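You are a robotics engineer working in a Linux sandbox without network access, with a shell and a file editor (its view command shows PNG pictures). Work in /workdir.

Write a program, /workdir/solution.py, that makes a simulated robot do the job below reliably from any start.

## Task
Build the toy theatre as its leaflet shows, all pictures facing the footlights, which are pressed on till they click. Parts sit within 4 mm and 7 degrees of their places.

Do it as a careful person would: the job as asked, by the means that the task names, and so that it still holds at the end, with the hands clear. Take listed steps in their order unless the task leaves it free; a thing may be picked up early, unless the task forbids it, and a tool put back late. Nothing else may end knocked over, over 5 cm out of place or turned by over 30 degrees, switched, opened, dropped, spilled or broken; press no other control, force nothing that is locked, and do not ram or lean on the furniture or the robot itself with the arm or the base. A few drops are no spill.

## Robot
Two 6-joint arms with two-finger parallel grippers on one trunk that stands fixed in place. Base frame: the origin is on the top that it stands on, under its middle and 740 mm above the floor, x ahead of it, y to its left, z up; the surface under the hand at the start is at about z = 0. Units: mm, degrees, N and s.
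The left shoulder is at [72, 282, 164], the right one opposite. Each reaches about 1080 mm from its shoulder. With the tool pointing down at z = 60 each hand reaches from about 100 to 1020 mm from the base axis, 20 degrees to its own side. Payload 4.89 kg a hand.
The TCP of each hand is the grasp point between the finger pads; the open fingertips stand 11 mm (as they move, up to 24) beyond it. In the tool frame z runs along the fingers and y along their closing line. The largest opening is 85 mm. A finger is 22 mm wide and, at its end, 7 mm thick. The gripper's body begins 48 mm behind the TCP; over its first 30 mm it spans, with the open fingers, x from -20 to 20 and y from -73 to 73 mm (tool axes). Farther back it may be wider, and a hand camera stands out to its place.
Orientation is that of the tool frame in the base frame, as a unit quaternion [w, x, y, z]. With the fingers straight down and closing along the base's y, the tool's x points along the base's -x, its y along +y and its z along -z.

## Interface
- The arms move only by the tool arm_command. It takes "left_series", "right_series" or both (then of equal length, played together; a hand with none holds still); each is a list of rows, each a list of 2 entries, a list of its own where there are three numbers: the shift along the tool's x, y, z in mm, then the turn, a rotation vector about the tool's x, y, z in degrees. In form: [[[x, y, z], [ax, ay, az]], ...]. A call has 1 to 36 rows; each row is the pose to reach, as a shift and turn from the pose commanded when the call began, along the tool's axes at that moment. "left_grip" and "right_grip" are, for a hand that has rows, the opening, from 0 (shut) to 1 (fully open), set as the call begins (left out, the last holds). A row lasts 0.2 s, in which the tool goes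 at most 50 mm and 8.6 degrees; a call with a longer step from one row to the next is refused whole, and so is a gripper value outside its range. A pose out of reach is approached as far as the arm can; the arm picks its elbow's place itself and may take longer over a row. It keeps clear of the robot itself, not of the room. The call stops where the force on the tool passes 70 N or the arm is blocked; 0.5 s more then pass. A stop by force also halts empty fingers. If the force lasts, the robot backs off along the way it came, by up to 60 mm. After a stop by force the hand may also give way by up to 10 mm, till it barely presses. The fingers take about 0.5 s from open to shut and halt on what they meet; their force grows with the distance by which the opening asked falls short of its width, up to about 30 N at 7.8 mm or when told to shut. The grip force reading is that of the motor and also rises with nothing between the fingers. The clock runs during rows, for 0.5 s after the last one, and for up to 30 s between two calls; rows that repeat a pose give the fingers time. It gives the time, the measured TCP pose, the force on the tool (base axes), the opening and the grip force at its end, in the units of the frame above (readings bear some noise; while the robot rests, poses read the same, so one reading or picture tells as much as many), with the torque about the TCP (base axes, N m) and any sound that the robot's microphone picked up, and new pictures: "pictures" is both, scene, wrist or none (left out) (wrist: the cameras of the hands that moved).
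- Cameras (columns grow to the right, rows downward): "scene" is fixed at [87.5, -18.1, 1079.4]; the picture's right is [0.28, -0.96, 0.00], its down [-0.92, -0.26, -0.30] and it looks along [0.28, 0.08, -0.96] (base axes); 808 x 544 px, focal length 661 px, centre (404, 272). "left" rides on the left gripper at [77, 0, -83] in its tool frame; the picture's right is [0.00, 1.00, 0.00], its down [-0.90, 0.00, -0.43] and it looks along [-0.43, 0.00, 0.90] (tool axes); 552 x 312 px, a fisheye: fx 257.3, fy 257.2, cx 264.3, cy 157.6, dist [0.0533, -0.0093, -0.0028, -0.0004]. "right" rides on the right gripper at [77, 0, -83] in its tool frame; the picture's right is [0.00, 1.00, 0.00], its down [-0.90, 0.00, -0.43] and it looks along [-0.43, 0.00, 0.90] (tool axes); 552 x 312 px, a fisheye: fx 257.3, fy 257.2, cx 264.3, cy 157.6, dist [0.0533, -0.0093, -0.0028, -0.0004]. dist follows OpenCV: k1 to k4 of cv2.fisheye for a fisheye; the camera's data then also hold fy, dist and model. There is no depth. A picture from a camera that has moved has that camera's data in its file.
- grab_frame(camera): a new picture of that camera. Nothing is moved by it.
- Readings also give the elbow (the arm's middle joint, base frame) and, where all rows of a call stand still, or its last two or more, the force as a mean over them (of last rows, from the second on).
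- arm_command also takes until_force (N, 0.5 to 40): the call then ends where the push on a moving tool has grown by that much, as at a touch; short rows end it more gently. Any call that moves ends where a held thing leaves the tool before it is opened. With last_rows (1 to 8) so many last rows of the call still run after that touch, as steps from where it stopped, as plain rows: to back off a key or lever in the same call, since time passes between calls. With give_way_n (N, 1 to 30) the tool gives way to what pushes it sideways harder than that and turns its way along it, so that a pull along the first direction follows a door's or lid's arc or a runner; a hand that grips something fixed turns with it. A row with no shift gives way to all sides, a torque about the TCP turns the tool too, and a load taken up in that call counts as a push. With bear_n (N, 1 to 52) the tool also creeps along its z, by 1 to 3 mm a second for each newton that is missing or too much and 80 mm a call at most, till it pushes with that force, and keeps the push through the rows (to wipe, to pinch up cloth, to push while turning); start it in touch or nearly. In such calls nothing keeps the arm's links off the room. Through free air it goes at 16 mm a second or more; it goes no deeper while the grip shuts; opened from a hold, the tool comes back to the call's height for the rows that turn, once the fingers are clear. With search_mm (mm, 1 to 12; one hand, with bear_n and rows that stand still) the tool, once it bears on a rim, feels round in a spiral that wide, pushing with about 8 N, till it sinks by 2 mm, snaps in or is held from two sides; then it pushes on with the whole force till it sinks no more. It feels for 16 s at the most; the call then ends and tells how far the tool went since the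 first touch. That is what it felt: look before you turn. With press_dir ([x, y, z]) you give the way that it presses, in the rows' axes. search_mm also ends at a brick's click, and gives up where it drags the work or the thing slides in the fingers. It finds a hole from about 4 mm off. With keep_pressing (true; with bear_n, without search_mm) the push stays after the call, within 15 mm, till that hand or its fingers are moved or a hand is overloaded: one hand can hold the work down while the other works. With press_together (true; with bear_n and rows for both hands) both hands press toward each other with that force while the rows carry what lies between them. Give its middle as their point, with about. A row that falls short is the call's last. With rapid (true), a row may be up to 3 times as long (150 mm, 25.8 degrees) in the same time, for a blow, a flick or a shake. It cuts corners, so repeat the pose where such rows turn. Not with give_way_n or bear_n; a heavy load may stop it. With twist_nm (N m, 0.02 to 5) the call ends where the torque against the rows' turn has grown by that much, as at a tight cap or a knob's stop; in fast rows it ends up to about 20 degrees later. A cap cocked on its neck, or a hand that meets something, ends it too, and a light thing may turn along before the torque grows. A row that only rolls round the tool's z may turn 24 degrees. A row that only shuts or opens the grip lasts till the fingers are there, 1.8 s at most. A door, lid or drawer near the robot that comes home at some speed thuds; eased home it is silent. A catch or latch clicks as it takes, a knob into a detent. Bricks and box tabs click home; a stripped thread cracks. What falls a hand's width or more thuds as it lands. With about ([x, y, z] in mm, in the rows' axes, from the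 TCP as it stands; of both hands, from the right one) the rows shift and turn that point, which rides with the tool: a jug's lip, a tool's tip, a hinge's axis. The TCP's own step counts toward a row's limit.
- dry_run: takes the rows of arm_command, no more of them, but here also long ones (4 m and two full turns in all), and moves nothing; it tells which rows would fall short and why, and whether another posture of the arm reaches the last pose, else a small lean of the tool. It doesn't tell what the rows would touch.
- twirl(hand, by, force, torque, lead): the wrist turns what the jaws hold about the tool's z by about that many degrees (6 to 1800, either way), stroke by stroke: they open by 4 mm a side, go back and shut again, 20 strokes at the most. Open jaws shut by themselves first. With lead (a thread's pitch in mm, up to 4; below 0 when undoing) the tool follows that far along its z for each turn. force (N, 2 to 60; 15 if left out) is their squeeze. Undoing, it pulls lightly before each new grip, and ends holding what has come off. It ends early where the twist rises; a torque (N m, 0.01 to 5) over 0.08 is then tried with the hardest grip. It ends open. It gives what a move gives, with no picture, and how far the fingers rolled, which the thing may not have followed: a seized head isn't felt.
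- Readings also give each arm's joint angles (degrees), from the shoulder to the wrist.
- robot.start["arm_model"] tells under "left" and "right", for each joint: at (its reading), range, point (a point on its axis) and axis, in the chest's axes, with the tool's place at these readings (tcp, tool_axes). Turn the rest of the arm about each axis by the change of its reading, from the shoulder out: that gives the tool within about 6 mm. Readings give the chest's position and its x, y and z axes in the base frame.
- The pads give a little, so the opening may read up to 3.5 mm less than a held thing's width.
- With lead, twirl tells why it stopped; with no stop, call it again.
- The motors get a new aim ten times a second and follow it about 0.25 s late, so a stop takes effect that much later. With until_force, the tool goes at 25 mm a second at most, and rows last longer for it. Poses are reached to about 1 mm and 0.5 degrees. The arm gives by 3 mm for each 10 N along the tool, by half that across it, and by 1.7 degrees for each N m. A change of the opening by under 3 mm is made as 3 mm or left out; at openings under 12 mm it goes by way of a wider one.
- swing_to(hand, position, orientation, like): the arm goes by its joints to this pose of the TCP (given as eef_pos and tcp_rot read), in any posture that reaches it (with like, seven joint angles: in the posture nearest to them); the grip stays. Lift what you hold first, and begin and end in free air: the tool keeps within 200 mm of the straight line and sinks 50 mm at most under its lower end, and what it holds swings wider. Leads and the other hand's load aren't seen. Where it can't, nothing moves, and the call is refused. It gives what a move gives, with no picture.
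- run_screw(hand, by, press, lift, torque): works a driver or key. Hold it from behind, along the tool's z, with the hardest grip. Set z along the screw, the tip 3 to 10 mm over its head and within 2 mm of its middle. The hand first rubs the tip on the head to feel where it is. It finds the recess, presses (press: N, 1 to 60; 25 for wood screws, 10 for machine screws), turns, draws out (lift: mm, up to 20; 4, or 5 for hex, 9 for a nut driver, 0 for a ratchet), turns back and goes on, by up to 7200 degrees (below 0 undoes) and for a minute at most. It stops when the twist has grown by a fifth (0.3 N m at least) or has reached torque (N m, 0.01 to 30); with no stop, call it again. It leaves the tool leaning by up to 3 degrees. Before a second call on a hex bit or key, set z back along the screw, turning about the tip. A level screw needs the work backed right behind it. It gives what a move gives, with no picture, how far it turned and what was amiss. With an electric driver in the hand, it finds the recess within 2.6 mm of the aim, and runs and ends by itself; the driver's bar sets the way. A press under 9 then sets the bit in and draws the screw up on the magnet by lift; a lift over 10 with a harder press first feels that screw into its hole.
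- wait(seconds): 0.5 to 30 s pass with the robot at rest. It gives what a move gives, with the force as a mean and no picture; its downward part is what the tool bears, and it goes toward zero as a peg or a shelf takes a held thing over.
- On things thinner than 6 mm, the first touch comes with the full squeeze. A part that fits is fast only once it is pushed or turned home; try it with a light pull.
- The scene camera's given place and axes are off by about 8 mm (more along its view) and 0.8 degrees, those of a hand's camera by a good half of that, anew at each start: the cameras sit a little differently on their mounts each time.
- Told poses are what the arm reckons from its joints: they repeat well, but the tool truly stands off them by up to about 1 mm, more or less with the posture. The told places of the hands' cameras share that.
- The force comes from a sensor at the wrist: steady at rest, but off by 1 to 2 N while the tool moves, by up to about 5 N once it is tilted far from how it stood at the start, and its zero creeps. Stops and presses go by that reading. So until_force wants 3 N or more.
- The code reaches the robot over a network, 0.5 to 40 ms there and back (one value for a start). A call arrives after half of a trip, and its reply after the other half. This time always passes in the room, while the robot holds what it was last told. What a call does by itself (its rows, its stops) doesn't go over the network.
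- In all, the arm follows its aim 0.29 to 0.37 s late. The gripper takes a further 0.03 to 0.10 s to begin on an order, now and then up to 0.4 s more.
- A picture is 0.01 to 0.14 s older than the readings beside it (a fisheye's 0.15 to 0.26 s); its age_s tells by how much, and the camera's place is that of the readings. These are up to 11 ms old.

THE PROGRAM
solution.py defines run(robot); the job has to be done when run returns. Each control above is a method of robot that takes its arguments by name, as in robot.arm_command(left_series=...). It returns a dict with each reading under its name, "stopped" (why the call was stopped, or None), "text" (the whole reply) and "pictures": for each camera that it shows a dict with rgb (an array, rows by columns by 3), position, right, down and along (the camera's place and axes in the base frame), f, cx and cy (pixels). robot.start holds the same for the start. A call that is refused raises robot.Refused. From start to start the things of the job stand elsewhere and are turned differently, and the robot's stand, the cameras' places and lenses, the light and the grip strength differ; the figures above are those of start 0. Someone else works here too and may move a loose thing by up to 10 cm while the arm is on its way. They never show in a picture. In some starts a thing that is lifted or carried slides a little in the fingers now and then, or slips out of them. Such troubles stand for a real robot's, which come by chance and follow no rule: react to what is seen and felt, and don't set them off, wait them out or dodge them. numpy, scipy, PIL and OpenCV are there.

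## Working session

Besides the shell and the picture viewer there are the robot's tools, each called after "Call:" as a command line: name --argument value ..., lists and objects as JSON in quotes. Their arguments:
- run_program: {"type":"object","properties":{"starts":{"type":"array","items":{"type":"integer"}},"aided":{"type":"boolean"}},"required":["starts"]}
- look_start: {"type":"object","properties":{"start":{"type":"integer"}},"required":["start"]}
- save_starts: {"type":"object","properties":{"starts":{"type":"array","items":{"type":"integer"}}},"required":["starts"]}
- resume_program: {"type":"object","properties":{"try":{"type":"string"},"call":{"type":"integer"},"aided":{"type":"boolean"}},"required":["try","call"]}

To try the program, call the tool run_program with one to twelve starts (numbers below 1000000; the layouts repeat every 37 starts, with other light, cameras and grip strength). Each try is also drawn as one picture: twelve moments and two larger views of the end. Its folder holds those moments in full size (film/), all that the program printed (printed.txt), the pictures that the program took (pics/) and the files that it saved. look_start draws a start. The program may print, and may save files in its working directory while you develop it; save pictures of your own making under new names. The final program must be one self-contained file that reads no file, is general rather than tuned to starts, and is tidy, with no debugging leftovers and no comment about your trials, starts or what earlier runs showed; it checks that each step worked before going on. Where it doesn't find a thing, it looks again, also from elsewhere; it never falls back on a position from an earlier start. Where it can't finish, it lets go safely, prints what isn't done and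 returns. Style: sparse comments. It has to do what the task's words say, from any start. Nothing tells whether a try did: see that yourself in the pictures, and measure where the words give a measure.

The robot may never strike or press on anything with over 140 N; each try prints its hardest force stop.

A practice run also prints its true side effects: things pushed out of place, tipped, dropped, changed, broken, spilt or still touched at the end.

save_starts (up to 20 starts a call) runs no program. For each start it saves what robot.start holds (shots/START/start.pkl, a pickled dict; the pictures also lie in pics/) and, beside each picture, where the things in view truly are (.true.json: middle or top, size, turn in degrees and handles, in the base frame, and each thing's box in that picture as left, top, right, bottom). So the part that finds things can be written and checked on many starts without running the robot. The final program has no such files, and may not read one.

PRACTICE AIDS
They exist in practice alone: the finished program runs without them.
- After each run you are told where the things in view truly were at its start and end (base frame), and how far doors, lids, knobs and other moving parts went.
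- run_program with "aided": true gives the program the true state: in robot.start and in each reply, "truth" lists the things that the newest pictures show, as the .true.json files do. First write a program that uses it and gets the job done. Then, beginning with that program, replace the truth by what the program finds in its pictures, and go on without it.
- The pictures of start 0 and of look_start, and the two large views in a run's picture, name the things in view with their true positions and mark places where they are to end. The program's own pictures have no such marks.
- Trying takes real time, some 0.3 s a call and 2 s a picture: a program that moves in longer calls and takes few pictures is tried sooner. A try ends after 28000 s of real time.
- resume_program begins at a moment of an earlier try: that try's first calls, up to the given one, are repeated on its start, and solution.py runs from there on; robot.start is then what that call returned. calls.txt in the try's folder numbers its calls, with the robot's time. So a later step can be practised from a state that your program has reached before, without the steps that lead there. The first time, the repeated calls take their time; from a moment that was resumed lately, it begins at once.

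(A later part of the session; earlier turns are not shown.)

```bash
cd /workdir && ls && wc -l src/*.py && cat dev/build.sh
```

```text
__pycache__
dev
mont.py
pics
runs
shots
solution.py
src
start0
tmp
  145 src/a_geom.py
  197 src/b_arm.py
  136 src/c_fit.py
  103 src/d_kit.py
  187 src/e_room.py
   48 src/f_see.py
  193 src/g_find.py
  339 src/h_desk.py
   67 src/i_grasp.py
  316 src/k_job.py
 1731 total
#!/bin/bash
# dev/build.sh final|dev
cd /workdir
if [ "$1" = final ]; then cat src/[a-y]_*.py > solution.py; python -m py_compile solution.py && wc -l solution.py
else echo "exec(open('/workdir/dev/trace.py').read())" > solution.py; fi
```

```bash
cd /workdir && cat src/a_geom.py src/b_arm.py src/c_fit.py
```

```text
import copy
import functools
import itertools
import math

import cv2
import numpy as np
from scipy import ndimage
from scipy.optimize import least_squares
from scipy.spatial.transform import Rotation

# ---------------------------------------------------------------- geometry
# Poses are 4x4 matrices, lengths mm, angles degrees.

X, Y, Z = np.eye(3)


def pose(R=None, p=(0, 0, 0)):
    T = np.eye(4)
    if R is not None:
        T[:3, :3] = R
    T[:3, 3] = p
    return T


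def shift(x, y=None, z=None):
    return pose(None, x if y is None else (x, y, z))


def turn(axis, angle):
    x, y, z = axis
    K = np.array([[0, -z, y], [z, 0, -x], [-y, x, 0]], float)
    a = math.radians(angle)
    return pose(np.eye(3) + math.sin(a) * K + (1 - math.cos(a)) * K @ K)


def twist(v):
    """Pose from three shifts and a rotation vector."""
    a = math.sqrt(v[3] ** 2 + v[4] ** 2 + v[5] ** 2)
    T = turn(np.asarray(v[3:6]) / a, a) if a > 1e-12 else np.eye(4)
    T[:3, 3] = v[:3]
    return T


def untwist(T):
    return np.r_[T[:3, 3], Rotation.from_matrix(T[:3, :3]).as_rotvec(degrees=True)]


def flat(x, y, yaw, z=0.0):
    return shift(x, y, z) @ turn(Z, yaw)


def inv(T):
    return pose(T[:3, :3].T, -T[:3, :3].T @ T[:3, 3])


def apply(T, P):
    return np.asarray(P, float) @ T[:3, :3].T + T[:3, 3]


def yaw_of(T):
    return math.degrees(math.atan2(T[1, 0], T[0, 0]))


def wrap(a):
    return (a + 180) % 360 - 180


def norm(v):
    return float(np.linalg.norm(v))


def unit(v):
    return np.asarray(v, float) / (np.linalg.norm(v, axis=-1, keepdims=True) + 1e-12)


def angle(u, v):
    return math.degrees(math.acos(np.clip(unit(u) @ unit(v), -1, 1)))


DOWN = turn(Y, 180)


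def down(p, yaw=0.0, lean=0.0):
    """Tool pose with the fingers down; a positive lean lifts the camera's side."""
    return shift(p) @ turn(Z, yaw) @ DOWN @ turn(Y, lean)


class View:
    """One picture with its camera; the camera's corrections `mount` and `cast` are shared by all its pictures."""

    def __init__(self, picture, mount, cast, blockers=()):
        self.rgb = np.asarray(picture["rgb"], np.float32)
        self.h, self.w = self.rgb.shape[:2]
        U, _, Vt = np.linalg.svd(np.column_stack([picture[k] for k in ("right", "down", "along")]))
        self.told = pose(U @ Vt, picture["position"])
        self.f = np.array([picture["f"], picture.get("fy", picture["f"])], float)
        self.c = np.array([picture["cx"], picture["cy"]], float) - 0.5
        self.dist = np.array(picture["dist"], float) if picture.get("model") == "fisheye" else None
        self.mount, self.cast, self.blockers = mount, cast, list(blockers)

    @property
    def T(self):
        return self.told @ twist(self.mount)

    def bend(self, th):
        k, t2 = self.dist, th * th
        return th * (1 + t2 * (k[0] + t2 * (k[1] + t2 * (k[2] + t2 * k[3]))))

    def project(self, P, T=None):
        T = self.T if T is None else T
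        Q = (np.asarray(P, float) - T[:3, 3]) @ T[:3, :3]
        if self.dist is None:
            return Q[..., :2] / np.maximum(Q[..., 2:], 1e-3) * self.f + self.c
        r = np.hypot(Q[..., 0], Q[..., 1]) + 1e-9
        th = np.minimum(np.arctan2(r, Q[..., 2]), 1.5)
        return Q[..., :2] * (self.bend(th) / r)[..., None] * self.f + self.c

    def rays(self, uv):
        m = (np.asarray(uv, float) - self.c) / self.f
        r = np.linalg.norm(m, axis=-1) + 1e-9
        if self.dist is None:
            th = np.arctan(r)
        else:
            grid = np.linspace(0, 1.5, 600)
            th = np.interp(r, self.bend(grid), grid)
        d = np.concatenate([m * (np.sin(th) / r)[..., None], np.cos(th)[..., None]], -1)
        return d @ self.T[:3, :3].T

    def on_level(self, uv, z):
        d, o = self.rays(uv), self.T[:3, 3]
        return o + d * ((z - o[2]) / np.minimum(d[..., 2], -1e-3))[..., None]

    def sample(self, uv, image=None):
        uv = np.asarray(uv, np.float32)
        grid = uv if uv.ndim == 3 else uv.reshape(1, -1, 2)
        image = self.rgb if image is None else image
        out = cv2.remap(image, np.ascontiguousarray(grid), None, cv2.INTER_LINEAR, borderMode=cv2.BORDER_REPLICATE)
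        return out.reshape(uv.shape[:-1] + image.shape[2:])

    def colours(self, P=None):
        """Redness and blueness against the desk's colour, and the log of the blue light; at these points, or all over."""
        image = cv2.GaussianBlur(self.rgb, (0, 0), 0.6)
        light = np.log((image if P is None else self.sample(self.project(P), image)) + 3)
        return light[..., 0] - light[..., 1] - self.cast[0], light[..., 2] - light[..., 1] - self.cast[1], light[..., 2]


# ---------------------------------------------------------------- arms

MIRROR = np.diag([1.0, -1.0, 1.0, 1.0])
SHOULDER_Z, UPPER, FORE, ASIDE, WRIST, TOOL = 164.0, 425.0, 392.0, 134.0, 100.0, 242.0
RADII = np.array([66.0, 62, 52, 58, 42, 44, 44, 42])
PLAY = np.array([0.6, 0.6, 0.7, 0.35, 0.35, 0.35])


class Blocked(Exception):
    """A step cannot go on as planned."""


class Lost(Blocked):
    """The held part has left the fingers."""

    def __init__(self, hand):
        super().__init__(f"it has slipped out of the {hand.name} hand")
        self.where = hand.T[:3, 3]


class Hand:
    """One arm: its readings, its kinematics and its basic moves."""

    def __init__(self, rig, name):
        self.rig, self.name = rig, name
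        model = rig.last["arm_model"][name]
        self.flip = MIRROR if name == "left" else np.eye(4)
        self.base = np.array([*model["point"][0][:2], 0.0])
        self.limits = np.delete(np.array(model["range"], float), 2, 0) + [3, -3]
        self.mount, self.cast = np.zeros(6), np.array([-0.03, -0.04])
        self.aim = self.T
        self.unloaded = np.zeros(3)
        self.load, self.held = [], np.eye(4)

    def reading(self, key):
        return self.rig.last[f"{self.name}_{key}"]

    @property
    def T(self):
        w, x, y, z = self.reading("tcp_rot")
        return pose(Rotation.from_quat([x, y, z, w]).as_matrix(), self.reading("eef_pos"))

    @property
    def q(self):
        return np.delete(np.array(self.reading("joint angles"), float), 2)

    @property
    def width(self):
        return float(self.reading("width"))

    @property
    def force(self):
        return np.array(self.rig.last.get(f"{self.name}_mean force", self.reading("wrist_force")), float)

    def frames(self, q):
        """Tool pose and the capsules (ends, radius) of the links."""
        a, b, c, d, e, f = np.radians(q)
        u, v = np.array([math.cos(a), math.sin(a), 0]), np.array([-math.sin(a), math.cos(a), 0])
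        foot = apply(self.flip, self.base)
        top = foot + SHOULDER_Z * Z
        elbow = top + UPPER * (math.sin(b) * u + math.cos(b) * Z)
        wrist = elbow + FORE * (math.sin(b + c) * u + math.cos(b + c) * Z)
        phi = b + c - d
        w, n = math.cos(phi) * u - math.sin(phi) * Z, -math.sin(phi) * u - math.cos(phi) * Z
        z = n * math.sin(e) + v * math.cos(e)
        x = -w * math.cos(f) + np.cross(z, -w) * math.sin(f)
        knuckle = wrist + ASIDE * v
        centre = knuckle + WRIST * w
        T = pose(np.column_stack([x, np.cross(z, x), z]), centre + TOOL * z)
        ends = np.array([[foot, top + 20 * Z], [top + 38 * v, top + 158 * v], [top + 138 * v, elbow + 138 * v],
                         [elbow + 27 * v, elbow + 147 * v], [elbow + 7 * v, wrist + 7 * v],
                         [wrist - 13 * v, wrist + 127 * v], [knuckle - 20 * w, centre], [centre - 20 * z, centre + 100 * z]])
        return self.flip @ T @ self.flip, apply(self.flip, ends)

    def fk(self, q):
        return self.frames(q)[0]

    def ik(self, T):
        """Joint angles with the elbow up and the wrist ahead of the forearm, or None."""
        T = self.flip @ T @ self.flip
        x, z = T[:3, 0], T[:3, 2]
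        W = T[:3, 3] - TOOL * z - apply(self.flip, self.base) - SHOULDER_Z * Z
        r = math.hypot(W[0], W[1])
        if r < ASIDE + 8:
            return None
        a = math.atan2(W[1], W[0]) - math.asin(ASIDE / r)
        u, v = np.array([math.cos(a), math.sin(a), 0]), np.array([-math.sin(a), math.cos(a), 0])
        e = math.acos(np.clip(z @ v, -1, 1))
        phi = math.atan2(-z @ u, -z[2])
        w = math.cos(phi) * u - math.sin(phi) * Z
        s, h = (W - WRIST * w) @ u, (W - WRIST * w)[2]
        k = (s * s + h * h - UPPER ** 2 - FORE ** 2) / (2 * UPPER * FORE)
        if not -1 < k < 0.985 or math.sin(e) < 0.25:
            return None
        c = math.acos(k)
        b = math.atan2(s, h) - math.atan2(FORE * math.sin(c), UPPER + FORE * k)
        q = np.degrees([a, b, c, b + c - phi, e, math.atan2(x @ np.cross(z, -w), -x @ w)])
        return q if np.all((q > self.limits[:, 0]) & (q < self.limits[:, 1])) else None

    def aside(self, T, up, out, ahead=0.0, wide=0.0):
        """The pose raised, moved away from the shoulder, moved ahead, and moved to this arm's side."""
        return shift(out * unit((T[:3, 3] - self.base) * (1, 1, 0)) + (ahead, wide * np.sign(self.base[1]), up)) @ T

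    def play(self, poses, grip=None, look=False, rest=0, **options):
        """Go through the poses, one row each; `grip` is an opening in mm. Returns why it stopped, if it did."""
        poses = list(poses) + [poses[-1]] * (rest + 2 * look)
        if grip is not None:
            options[f"{self.name}_grip"] = float(np.clip(grip / 85, 0, 1))
        stopped = None
        while poses and not stopped:
            start, rows = self.aim, []
            for T in poses[:36]:
                step = untwist(inv(start) @ T)
                if rows and norm(step[3:]) > 165:
                    break
                rows.append([step[:3].round(3).tolist(), step[3:].round(3).tolist()])
            way, poses = [start] + poses[:len(rows)], poses[len(rows):]
            if look and not poses:
                options["pictures"] = "wrist"
            stopped = self.rig.call("arm_command", **{f"{self.name}_series": rows}, **options)["stopped"]
            self.track(way, stopped, "bear_n" in options)
            if self.load and (self.width < 1.2 or "left the tool" in (stopped or "")):
                self.load = []
                raise Lost(self)
        return stopped

    def track(self, way, stopped, crept):
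        """Keep count of the commanded pose, from which the next rows are reckoned."""
        T = self.T
        self.aim = way[-1]
        if stopped and "row's line" in stopped:
            self.aim = min((B for A, C in zip(way, way[1:]) for B in between(A, C, 0.2)),
                           key=lambda B: norm(B[:3, 3] - T[:3, 3]))
        off = untwist(inv(self.aim) @ T)
        if crept or (stopped and "row's line" not in stopped) or norm(off[:3]) > 6:
            self.aim = T
        elif norm(self.force - self.unloaded) < 2.5:
            slack = np.clip(off, -PLAY, PLAY)
            self.aim = self.aim @ twist(off - 0.85 * slack)

    def line(self, goal, step=40.0, **options):
        return self.play(between(self.aim, goal, step), **options)

    def reach(self, goal, step=20.0, **options):
        """A straight move in free air, made good if it ends off the goal."""
        for _ in range(3):
            stopped = self.line(goal, step, **options)
            if stopped or np.all(np.abs(untwist(inv(goal) @ self.T)) < 1.2 * PLAY):
                break
        return stopped

    def grip(self, width):
        self.play([self.aim], grip=width, rest=3)

    def view(self):
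        picture = self.rig.last.get("pictures", {}).get(self.name)
        if picture is None:
            picture = self.rig.call("grab_frame", camera=self.name)["pictures"][self.name]
        return View(picture, self.mount, self.cast, self.bulk(False) + self.rig.other(self).bulk())

    def bulk(self, camera=True):
        """The arm and its load as boxes that block a view."""
        out = moved(self.T, gripper_boxes(self.width, camera) + self.load)
        for (a, b), r in zip(self.frames(self.q)[1], RADII):
            z = unit(b - a)
            x = unit(np.cross(z, (0.3, 0.9, 0.1)))
            out.append((pose(np.column_stack([x, np.cross(z, x), z]), (a + b) / 2), np.array([r, r, norm(b - a) / 2 + 10])))
        return out


def between(A, B, step=40.0):
    """Poses on the straight way from A to B, without A."""
    d = untwist(inv(A) @ B)
    n = max(1, math.ceil(max(norm(d[:3]) / step, norm(d[3:]) / min(7.5, step))))
    return [A @ twist(d * i / n) for i in range(1, n + 1)]


class Rig:
    """The robot with its latest readings."""

    def __init__(self, robot):
        self.robot, self.last, self.snaps = robot, dict(robot.start), 0
        self.left, self.right = Hand(self, "left"), Hand(self, "right")

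    def call(self, name, **arguments):
        reply = getattr(self.robot, name)(**arguments)
        if name == "grab_frame":
            self.last["pictures"] = {**self.last.get("pictures", {}), **reply["pictures"]}
        elif name != "dry_run":
            self.last = {"arm_model": self.last["arm_model"], **reply}
            self.snaps += any("heard" in line and ("snap" in line or "click" in line) for line in reply["text"].splitlines())
        return reply

    def other(self, hand):
        return self.right if hand is self.left else self.left


# ---------------------------------------------------------------- boxes and edges

def box(lo, hi, T=None):
    """A box as its middle's pose and its half sizes."""
    lo, hi = np.array(lo, float), np.array(hi, float)
    middle = shift((lo + hi) / 2)
    return (middle if T is None else T @ middle), np.abs(hi - lo) / 2


def moved(T, boxes):
    return [(T @ B, half) for B, half in boxes]


def hidden(origin, P, boxes, grow=0.0):
    """Which points have one of the boxes between them and the origin."""
    out = np.zeros(len(P), bool)
    for B, half in boxes:
        o = (origin - B[:3, 3]) @ B[:3, :3]
        d = (P - origin) @ B[:3, :3]
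        d[np.abs(d) < 1e-9] = 1e-9
        a, b = (-half - grow - o) / d, (half + grow - o) / d
        near, far = np.minimum(a, b).max(1), np.maximum(a, b).min(1)
        out |= (near < far) & (near > 0) & (near < 1)
    return out


def distance(P, boxes):
    """Signed distance of each point from the nearest box."""
    out = np.full(len(P), 1e4)
    for B, half in boxes:
        d = np.abs((P - B[:3, 3]) @ B[:3, :3]) - half
        out = np.minimum(out, np.linalg.norm(np.maximum(d, 0), axis=1) + np.minimum(d.max(1), 0))
    return out


def tip_z(width):
    """How far the fingertips stand beyond the TCP."""
    return math.sqrt(57.5 ** 2 - (width / 2 - 5.7) ** 2) - 33.0


def gripper_boxes(width, camera=True):
    t, w = tip_z(width), width / 2
    out = [box((-38, -38, -142), (38, 38, -78)), box((-20, -62, -90), (20, 62, -55))]
    for s in (1, -1):
        out += [box((-11, s * w, t - 38), (11, s * (w + 7.5), t)),
                box((-9, s * w, t - 38), (9, s * (w + 12), t - 8)),
                box((-20, s * (w + 1), t - 62), (20, s * (w + 15), t - 38)),
                box((-14, s * (w + 1), t - 62), (14, s * (w + 32), t - 42)),
                box((-20, s * 4, -70), (20, s * (w + 28), t - 56))]
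    if camera:
        out.append(box((30, -24, -122), (104, 24, -68)))
    return out


def edges(corners, spacing=2.5, closed=True, margin=1.2, sign=0):
    """Rows of point, tangent and sign along a polygon; sign 1 says that the right-hand side is the darker."""
    corners = np.asarray(corners, float)
    rows = []
    for a, b in zip(corners, np.roll(corners, -1, 0) if closed else corners[1:]):
        length = norm(b - a)
        if length > 2 * margin:
            n = max(1, round((length - 2 * margin) / spacing))
            s = margin + (np.arange(n) + 0.5) * (length - 2 * margin) / n
            rows += [np.r_[a + k * (b - a) / length, (b - a) / length, sign] for k in s]
    return np.array(rows)


def carried(T, rows):
    return np.column_stack([apply(T, rows[:, :3]), rows[:, 3:6] @ T[:3, :3].T, rows[:, 6]])


def rectangle(x, y, dx, dy, z):
    return [(x - dx, y - dy, z), (x + dx, y - dy, z), (x + dx, y + dy, z), (x - dx, y + dy, z)]


def in_picture(view, uv, border=3):
    return ((uv[:, 0] > border) & (uv[:, 0] < view.w - 1 - border) & (uv[:, 1] > border) & (uv[:, 1] < view.h - 1 - border)
            & (np.linalg.norm((uv - view.c) / view.f, axis=1) < 1.0))


def seen(view, P, blockers=(), grow=1.5):
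    """Which points the picture shows."""
    origin = view.T[:3, 3]
    return in_picture(view, view.project(P)) & ~hidden(origin, P, view.blockers, 2.5) & ~hidden(origin, P, blockers, grow)


def trace(view, camera, T, rows, reach):
    """The picture's edge nearest to each model edge: its pixel, its normal and its strength."""
    P = apply(T, rows[:, :3])
    uv = view.project(P, camera)
    along = unit(view.project(P + 0.5 * rows[:, 3:6] @ T[:3, :3].T, camera) - uv)
    normal = np.column_stack([-along[:, 1], along[:, 0]])
    s = np.arange(-reach - 1.5, reach + 1.51, 0.5)
    grid = uv[:, None] + s[None, :, None] * normal[:, None]
    profile = sum(view.sample(grid + k * along[:, None]) for k in (-1.0, 0.0, 1.0)) / 3
    change = profile[:, 3:] - profile[:, :-3]
    s = (s[3:] + s[:-3]) / 2
    level = profile.mean((1, 2))[:, None] + 25
    signed = -change.mean(2) * rows[:, 6:7] * math.sqrt(3)
    power = np.where(rows[:, 6:7] == 0, np.linalg.norm(change, axis=2), signed) / level
    mid = power[:, 1:-1]
    peak = (mid >= power[:, :-2]) & (mid >= power[:, 2:]) & (mid > 0)
    score = np.where(peak, np.minimum(mid, 0.6) * np.exp(-0.5 * (s[1:-1] / (0.7 * reach)) ** 2), -1)
    k, i = score.argmax(1) + 1, np.arange(len(uv))
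    a, b, c = power[i, k - 1], power[i, k], power[i, k + 1]
    offset = s[k] + 0.5 * np.clip(0.5 * (a - c) / np.minimum(a - 2 * b + c, -1e-9), -1, 1)
    return uv + offset[:, None] * normal, normal, np.where(score.max(1) > 0, b, 0.0)


def fit_edges(scene, sigma, reaches=(8, 4, 2.5, 2), x=None):
    """Fit the parameters of scene(x) -> [(view, camera pose, thing's pose, edge rows)].

    Returns them with the share of edge points that the pictures confirm."""
    sigma = np.asarray(sigma, float)
    x = np.zeros(len(sigma)) if x is None else np.array(x, float)
    share = 0.0
    for reach in reaches:
        found = [trace(*item, reach) if len(item[3]) else None for item in scene(x)]
        if all(f is None for f in found):
            break
        strength = np.concatenate([f[2] for f in found if f is not None])
        weight = np.clip((strength - 0.04) / 0.15, 0, 1)

        def misses(x):
            return np.concatenate([((view.project(apply(T, rows[:, :3]), camera) - f[0]) * f[1]).sum(1)
                                   for (view, camera, T, rows), f in zip(scene(x), found) if f is not None])

        for _ in range(3):
            r = misses(x)
            J = np.column_stack([(misses(x + d) - r) / 0.01 for d in 0.01 * np.eye(len(x))])
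            w = weight / (1 + (r / (0.2 * reach)) ** 2) ** 1.5 / 0.6 ** 2
            x = x - np.linalg.solve(J.T @ (J * w[:, None]) + np.diag(sigma ** -2), J.T @ (w * r) + x / sigma ** 2)
        share = float(np.mean((np.abs(misses(x)) < 1.0) & (strength > 0.07)))
    return x, share
```

```bash
cd /workdir && cat src/d_kit.py src/e_room.py src/f_see.py
```

```text
# ---------------------------------------------------------------- the kit
# Each thing's own axes: x to the back, y to the left, z up; pictures face -x. A part's origin is under its foot.

DECK, BOARD, BLOCK, TAB, SEAT = 20.0, 9.0, 23.0, 14.0, 7.0
STUDS = [(-80, 40), (-80, -40)]
SOCKETS = [(-78, 98), (-78, -98)]
STUD, PILLAR_TOP, PEG_TOP, BEAM = 7.0, 118.0, 136.0, 8.0


class Flat:
    """A panel or figure: its outline (y, z) above the tab, its slots, and the height at which the fingertips take it."""

    def __init__(self, name, rack, stored, slot, tab, grasp, outline):
        self.name, self.rack, self.stored, self.slot, self.tab, self.grasp = name, rack, stored, slot, tab, grasp
        self.outline = np.array(outline, float)
        lo, hi = self.outline.min(0), self.outline.max(0)
        self.height = hi[1]
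        self.boxes = [box((-1.5, lo[0], TAB), (1.5, hi[0], hi[1])), box((-1.5, -tab, 0), (1.5, tab, TAB))]

    def rows(self, view, T):
        """Edges of the face that is turned to the camera."""
        x = math.copysign(1.5, apply(inv(T), view.T[:3, 3])[0])
        tab = [(self.tab, TAB), (self.tab, 0), (-self.tab, 0), (-self.tab, TAB)]
        return np.vstack([edges([(x, y, z) for y, z in self.outline], 2.0),
                          edges([(x, y, z) for y, z in tab], 2.0, closed=False)])


def skyline(heights):
    return [(-84, TAB), (84, TAB)] + list(zip(np.linspace(84, -84, len(heights)), heights))


FLATS = {part.name: part for part in [
    Flat("waves", "panels", (-105, -60), (-52, 0), 50, 16.5, skyline([30, 36] * 5 + [30])),
    Flat("houses", "panels", (-35, -60), (14, 0), 50, 22, skyline([50, 62, 50, 64, 50, 62, 50, 64, 50, 62, 50])),
    Flat("hills", "panels", (35, -60), (58, 0), 50, 42, skyline([78, 86, 88, 80, 74, 76, 86, 90, 84])),
    Flat("sky", "panels", (105, -60), (80, 0), 50, 78, skyline([106, 111.3, 115, 117.3, 118, 117.3, 115, 111.3, 106])),
    Flat("whale", "figures", (25, 80), (-30, -26), 11, 18,
         [(-16, 14), (22, 14), (27, 30), (24, 44), (14, 50), (0, 48), (-12, 42), (-13, 54), (-26, 56)]),
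    Flat("boat", "figures", (25, -20), (-30, 40), 11, 25, [(-14, 14), (14, 14), (25, 38), (0, 70), (-25, 38)]),
    Flat("lighthouse", "figures", (95, 40), (-8, -64), 11, 54, [(-15, 14), (15, 14), (8, 88), (0, 98), (-8, 88)]),
    Flat("clock tower", "figures", (95, 110), (36, 5), 11, 62, [(-12, 14), (12, 14), (12, 84), (0, 102), (-12, 84)]),
    Flat("fir tree", "figures", (95, -30), (36, 60), 11, 58,
         [(-12, 14), (12, 14), (4, 26), (4, 49), (18, 49), (0, 100), (-18, 49), (-4, 49), (-4, 26)])]}


def rings(profile, count=28):
    a = np.linspace(0, 2 * np.pi, count, endpoint=False)
    return np.array([(r * c, r * s, z) for r, z in profile for c, s in zip(np.cos(a), np.sin(a))])


def corners(lo, hi):
    return np.array(list(itertools.product(*zip(lo, hi))), float)


class Solid:
    """A part made of convex pieces, known by its outline and its marks; the pads bear on it at the heights `waist`."""

    def __init__(self, name, pieces, waist=(), marks=()):
        self.name, self.pieces, self.waist, self.marks = name, pieces, waist, list(marks)
        self.boxes = [box(piece.min(0), piece.max(0)) for piece in pieces]
        self.points = np.vstack(pieces)
        self.height = self.points[:, 2].max()

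    def hulls(self, view, T):
        shown = [view.project(apply(T, piece)).astype(np.float32) for piece in self.pieces]
        order = [cv2.convexHull(uv, returnPoints=False).ravel() for uv in shown]
        return [(piece[k], uv[k]) for piece, uv, k in zip(self.pieces, shown, order)]

    def rows(self, view, T):
        hulls, out = self.hulls(view, T), list(self.marks)
        for i, (P, _) in enumerate(hulls):
            rows = edges(P, 1.5, margin=0.1)
            for j, (_, other) in enumerate(hulls):
                if j != i and len(rows):
                    rows = rows[[cv2.pointPolygonTest(other, (float(u), float(v)), True) < -0.7
                                 for u, v in view.project(apply(T, rows[:, :3]))]]
            out.append(rows.reshape(-1, 7))
        return np.vstack(out)


FOOTLIGHT = Solid("footlight", [rings([(8, 0), (8, 9), (6.9, 13.6), (3.7, 17)])], (2.5, 4.5, 6.5, 8.5))
FINIAL = Solid("finial", [rings([(7.9, 0), (7.9, 12), (5.8, 15)]), rings([(5.8, 15), (8.4, 21.3), (6.5, 26), (1, 31)])], (6, 10, 21, 21))
PILLAR = Solid("pillar", [corners((-6, -6, 0), (6, 6, TAB)), corners((-8.7, -8.7, TAB), (8.7, 8.7, PILLAR_TOP)),
                          rings([(3.8, PILLAR_TOP), (3.8, PEG_TOP - 3), (2.5, PEG_TOP)], 16)])
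STORED = {**{name: (part, part.rack, part.stored) for name, part in FLATS.items()},
          "pillar 1": (PILLAR, "figures", (25, -115)), "pillar 2": (PILLAR, "figures", (95, -115))}
CREST = [(78.5, BEAM), (78.5, 21), (41, 35), (0, 42), (-41, 35), (-78.5, 21), (-78.5, BEAM)]
HEADER = Solid("header", [corners((-11, -110, 0), (11, 110, BEAM)),
                          np.array([(x, y, z) for x in (-2, 2) for y, z in CREST], float)],
               marks=[edges(rings([(4.5, BEAM)], 16) + y * Y, 1.5, margin=0.1) for _, y in SOCKETS])
PARTS = {**{name: part for name, (part, _, _) in STORED.items()}, "header": HEADER}

HOLES = ([(*part.slot, 1.8, part.tab + 0.5) for part in FLATS.values()] + [(*p, 6.3, 6.3) for p in SOCKETS])
STAGE_ROWS = np.vstack([edges(rectangle(*hole, DECK), 3.0, sign=-1) for hole in HOLES]
                       + [edges(rectangle(0, 0, 98, 112, DECK), 4.0)])
STAGE_BOXES = [box((-98, -112, 0), (98, 112, DECK))] + [box((x - 3, y - 3, DECK), (x + 3, y + 3, DECK + 8)) for x, y in STUDS]
RACK_HOLES = {name: edges(rectangle(*place, *((6.3, 6.3) if part is PILLAR else (1.8, part.tab + 0.5)), BLOCK), 2.0, sign=-1)
              for name, (part, _, place) in STORED.items()}
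BLOCKS = {"panels": (0, -60, 119, 64), "figures": (60, 0, 49, 137)}
RACK_BOXES = {name: [box((-140, -160, 0), (140, 160, BOARD)), box((x - dx, y - dy, BOARD), (x + dx, y + dy, BLOCK))]
              for name, (x, y, dx, dy) in BLOCKS.items()}


# ---------------------------------------------------------------- keeping clear

POST = [box((-52, -52, 0), (52, 52, 45)), box((-70, -32, 0), (42, 32, 130)), box((-90, -28, 0), (18, 28, 1100))]
OUTS = ((0, 0, 0), (60, 0, 0), (0, 80, 0), (-90, 0, 0), (0, 0, 70))
CAMERA = pose(np.column_stack([[0, 1, 0], [-0.9026, 0, -0.4305], [-0.4305, 0, 0.9026]]), (77, 0, -83))


def skin(boxes, spacing):
    """Points spread over the faces of the boxes."""
    out = [np.zeros((0, 3))]
    for B, half in boxes:
        P = np.stack(np.meshgrid(*[np.linspace(-h, h, math.ceil(2 * h / spacing) + 1) for h in half]), -1).reshape(-1, 3)
        out.append(apply(B, P[(np.abs(P) > half - 1e-6).any(1)]))
    return np.vstack(out)


def gripper_skin(width, known={}):
    """Points on the fingers and on the rest of the gripper."""
    width = round(width)
    if width not in known:
        boxes = gripper_boxes(width)
        tips = [boxes[i] for i in (2, 3, 7, 8)]
        rest = [b for i, b in enumerate(boxes) if i not in (2, 3, 7, 8)]
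        P = skin(rest, 12.0)
        known[width] = skin(tips, 4.0), P[distance(P, rest) > -1]
    return known[width]


def beads(ends):
    """Spheres along the links: middles, radii and link numbers."""
    counts = (4, 4, 12, 4, 12, 5, 4, 4)
    link = np.repeat(np.arange(8), counts)
    s = np.concatenate([np.linspace(0, 1, n) for n in counts])[:, None]
    return ends[link, 0] * (1 - s) + ends[link, 1] * s, RADII[link], link


def apart(P, r, Q, s):
    return float((np.sqrt(np.maximum((P * P).sum(1)[:, None] + (Q * Q).sum(1) - 2 * P @ Q.T, 0)) - s - np.reshape(r, (-1, 1))).min())


def looking_at(target, azimuth, elevation, reach):
    """Tool pose whose camera has the target in its middle."""
    R = down((0, 0, 0), azimuth, elevation - 64.5)
    C = R @ CAMERA
    return shift(np.asarray(target, float) - C[:3, 2] * reach - C[:3, 3]) @ R


class Room:
    """What stands where, and ways between it."""

    def __init__(self, rig):
        self.rig = rig
        self.things = {"post": POST}
        self.travel = 290.0

    def boxes(self, without=()):
        return [b for name, boxes in self.things.items() if name not in without for b in boxes]

    def gauge(self, hand, width=None, without=(), load=None, other=None):
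        """A function of the joint angles: the gaps left by the fingers with their load, and by all else."""
        boxes = self.boxes(without)
        tips, body = gripper_skin(hand.width if width is None else width)
        tips = np.vstack([tips, skin(hand.load if load is None else load, 4.0)])
        span = np.linalg.norm(np.vstack([tips, body]), axis=1).max() + 40
        middles, sizes = np.array([B[:3, 3] for B, _ in boxes]), np.array([norm(half) for _, half in boxes])
        mate = self.rig.other(hand)
        if other is not False:
            T, ends = mate.frames(mate.q if other is None else other)
            mate_middles, mate_radii, _ = beads(ends)
            mate_boxes = moved(T, gripper_boxes(mate.width) + mate.load)

        def gaps(q):
            T, ends = hand.frames(q)
            near = [b for b, k in zip(boxes, np.linalg.norm(middles - T[:3, 3], axis=1) - sizes < span) if k]
            P, Q = apply(T, tips), apply(T, body)
            C, r, link = beads(ends)
            far, own, Q3 = link >= 3, link <= 2, np.vstack([Q[::3], P[::12]])
            fine = min(distance(P, near).min(), P[:, 2].min())
            coarse = min(distance(Q, near).min() + 6, Q[:, 2].min() + 6, (distance(C[link >= 2], boxes) - r[link >= 2]).min(),
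                         (C[far, 2] - r[far]).min(), apart(Q3, 0, C[link <= 4], r[link <= 4]) - 13,
                         apart(C[link >= 5], r[link >= 5], C[own], r[own]) - 13)
            if other is not False:
                coarse = min(coarse, apart(C, r, mate_middles, mate_radii) - 10, apart(Q3, 0, mate_middles, mate_radii) - 10,
                             (distance(C[far], mate_boxes) - r[far]).min() - 5, distance(Q3, mate_boxes).min() - 5)
            return fine, coarse

        return gaps

    def fits(self, hand, T, gaps, fine=15.0, coarse=15.0):
        q = hand.ik(T)
        return q is not None and all(np.greater_equal(gaps(q), (fine, coarse)))

    def way_out(self, hand, T, lift, gaps):
        """Whether the hand can rise clear, once it has been lifted from this pose."""
        return any(all(self.fits(hand, hand.aside(T, lift + 100 * k, *np.multiply(out, k)), gaps, 0, 2) for k in (0, 0.5, 1)) for out in OUTS)

    def ways(self, hand, goal, width=None, floor=0.0, margin=14.0):
        """Clear ways to the goal as lists of poses, the lowest first; they cross over at the height `floor` or more."""
        ends, gauges = (hand.aim, goal), (self.gauge(hand, max(hand.width, width or 0)), self.gauge(hand, width))
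        if not self.fits(hand, goal, gauges[1], -1, 0):
            return
        least = [np.minimum(gaps(hand.q if q is None else q), margin) - 1.5 for gaps, q in zip(gauges, map(hand.ik, ends))]

        def clear(way, gaps=gauges[0]):
            for T in way[4::5] + [T for i, T in enumerate(way) if i % 5 != 4]:
                need = np.full(2, margin - 1.5)
                for end, low in zip(ends, least):
                    gone = min(norm((T - end)[:2, 3]) - 12, norm((T - end)[:3, 3]) - 50)
                    need = np.minimum(need, low + max(gone, 0) * np.array([0.5, 0.08]))
                if not self.fits(hand, T, gaps, *need):
                    return False
            return True

        @functools.cache
        def leave(end, z, out):
            way = between(ends[end], hand.aside(ends[end], z - ends[end][2, 3], *out), 22)
            return clear(way, gauges[end]) and [ends[end]] + way

        if norm((goal - ends[0])[:2, 3]) > 30:
            floor = max(floor, 45 + skin(hand.load, 500)[:, 2].max() if hand.load else self.travel)
        floor = max(floor, min(T[2, 3] for T in ends))
        levels = [{max(z, floor, T[2, 3]) for z in (0, 100, 130, 160, 200, 240, 290, 340)} for T in ends]
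        options = sorted(itertools.product(levels[0], OUTS, levels[1], OUTS),
                         key=lambda o: o[0] + o[2] + abs(o[0] - o[2]) / 2 + 4 * (norm(o[1]) + norm(o[3])))
        side = math.copysign(1, hand.base[1])
        vias = (lambda T: T, lambda T: hand.aside(T, 60, 120), lambda T: down((380, 230 * side, 300)), lambda T: down((430, 400 * side, 300)))
        for via, option in itertools.product(vias, options):
            out, back = leave(0, *option[:2]), leave(1, *option[2:])
            if out and back:
                a, b = hand.ik(out[-1]), hand.ik(back[-1])
                middle = hand.ik(via(hand.fk((a + b) / 2)))
                if middle is None or not clear([hand.fk(q) for q in (middle, (a + middle) / 2, (middle + b) / 2)]):
                    continue
                across = swing(hand, a, middle) + swing(hand, middle, b)
                if clear(across):
                    yield thinned(ends[0], out[1:] + across + back[-2::-1])

    def allowed(self, hand, way):
        """Whether the robot itself takes this way to its end."""
        picked = [way[i] for i in np.unique(np.linspace(0, len(way) - 1, min(len(way), 36)).round().astype(int))]
        rows, last = [], np.zeros(3)
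        for T in picked:
            step = untwist(inv(hand.aim) @ T)
            last = min(step[3:], step[3:] - 360 * unit(step[3:]), key=lambda r: norm(r - last))
            rows.append([step[:3].round(2).tolist(), last.round(2).tolist()])
        try:
            reply = self.rig.call("dry_run", **{f"{hand.name}_series": rows})
        except self.rig.robot.Refused:
            return True
        return "fall short" not in reply["text"]

    def go(self, hand, goal, then=(), floor=0.0, **options):
        """Move to the goal by a clear way; `then` are poses that must be in reach from there."""
        ways = (way for margin in ((14, 8) if hand.load else (14,)) for way in self.ways(hand, goal, options.get("grip"), floor, margin))
        for way in itertools.islice(ways, 3):
            if self.allowed(hand, way + list(then)):
                stopped = hand.play(way, **options)
                if stopped or norm(hand.T[:3, 3] - goal[:3, 3]) > 8:
                    raise Blocked(f"the {hand.name} hand was stopped on its way: {stopped}")
                hand.unloaded = hand.force
                return True
        return False


def swing(hand, a, b):
    """Poses along an even change of the joint angles, without the first."""
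    n = 1
    while True:
        way = [hand.fk(a + (b - a) * i / n) for i in range(n + 1)]
        steps = np.array([untwist(inv(A) @ B) for A, B in zip(way, way[1:])])
        excess = max(np.linalg.norm(steps[:, :3], axis=1).max() / 22, np.linalg.norm(steps[:, 3:], axis=1).max() / 3.9)
        if excess <= 1:
            return way[1:]
        n = max(n + 1, math.ceil(n * excess))


def thinned(start, way):
    """Drop the poses that lie in line with their neighbours, as far as a row's length allows."""
    out = [start]
    for T, after in zip(way, way[1:]):
        step, part = untwist(inv(out[-1]) @ after), untwist(inv(out[-1]) @ T)
        bend = norm(np.cross(part[:3], unit(step[:3])))
        if norm(step[:3]) > 45 or norm(step[3:]) > 7.9 or bend > 2:
            out.append(T)
    return out[1:] + [way[-1]]


# ---------------------------------------------------------------- measuring

BOARD_ROWS = edges(rectangle(0, 0, 140, 160, BOARD), 4.0, sign=1)


def any_way(*x):
    return twist(x)


def refine(views, T, rows, blockers=(), sigma=(3, 3, 2), reaches=(7, 4, 2.5, 2), move=flat):
    """Fit a thing's pose; `rows` are its edges, or a function of view and pose that gives them."""
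    def shown(view):
        own = rows(view, T) if callable(rows) else rows
        return own[seen(view, apply(T, own[:, :3]), blockers)] if len(own) else own

    visible = [(view, view.T, shown(view)) for view in views]
    if sum(len(own) for _, _, own in visible) < 12:
        return T, 0.0
    x, share = fit_edges(lambda x: [(view, C, T @ move(*x), own) for view, C, own in visible], sigma, reaches)
    return T @ move(*x), share


def bears_out(view, T, rows):
    """The share of the edges that the view confirms, of those along y or of the others, whichever is less."""
    along = np.abs(rows[:, 4]) > 0.9
    return min((refine([view], T, rows[k], sigma=(0.3, 0.3, 0.1), reaches=(2,))[1] for k in (along, ~along) if k.sum() > 15), default=0)


def settle(views, T, rows, blockers=(), **options):
    """Like refine, from a rough pose."""
    best = (T, 0.0)
    for guess in [(0, 0, 0), (0, 0, 4), (0, 0, -4), (8, 0, 0), (-8, 0, 0), (0, 8, 0), (0, -8, 0), (0, 0, 8), (0, 0, -8)]:
        found = refine(views, T @ flat(*guess), rows, blockers, (8, 8, 4), (10, 7, 4, 2.5))[0]
        best = max(best, refine(views, found, rows, blockers, **options), key=lambda fit: fit[1])
        if best[1] > 0.85:
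            break
    return best


def calibrate(views, stage, blockers):
    """Fit a hand camera's mount together with the stage's pose."""
    mount = views[0].mount
    visible = [STAGE_ROWS[seen(view, apply(stage, STAGE_ROWS[:, :3]), blockers)] for view in views]
    x, share = fit_edges(lambda x: [(view, view.told @ twist(x[:6]), stage @ flat(*x[6:]), rows) for view, rows in zip(views, visible)],
                         [5, 5, 5, 0.7, 0.7, 0.7, 5, 5, 2], (14, 10, 7, 4, 2.5, 2, 2), np.r_[mount, 0, 0, 0])
    return x[:6], stage @ flat(*x[6:]), share
```

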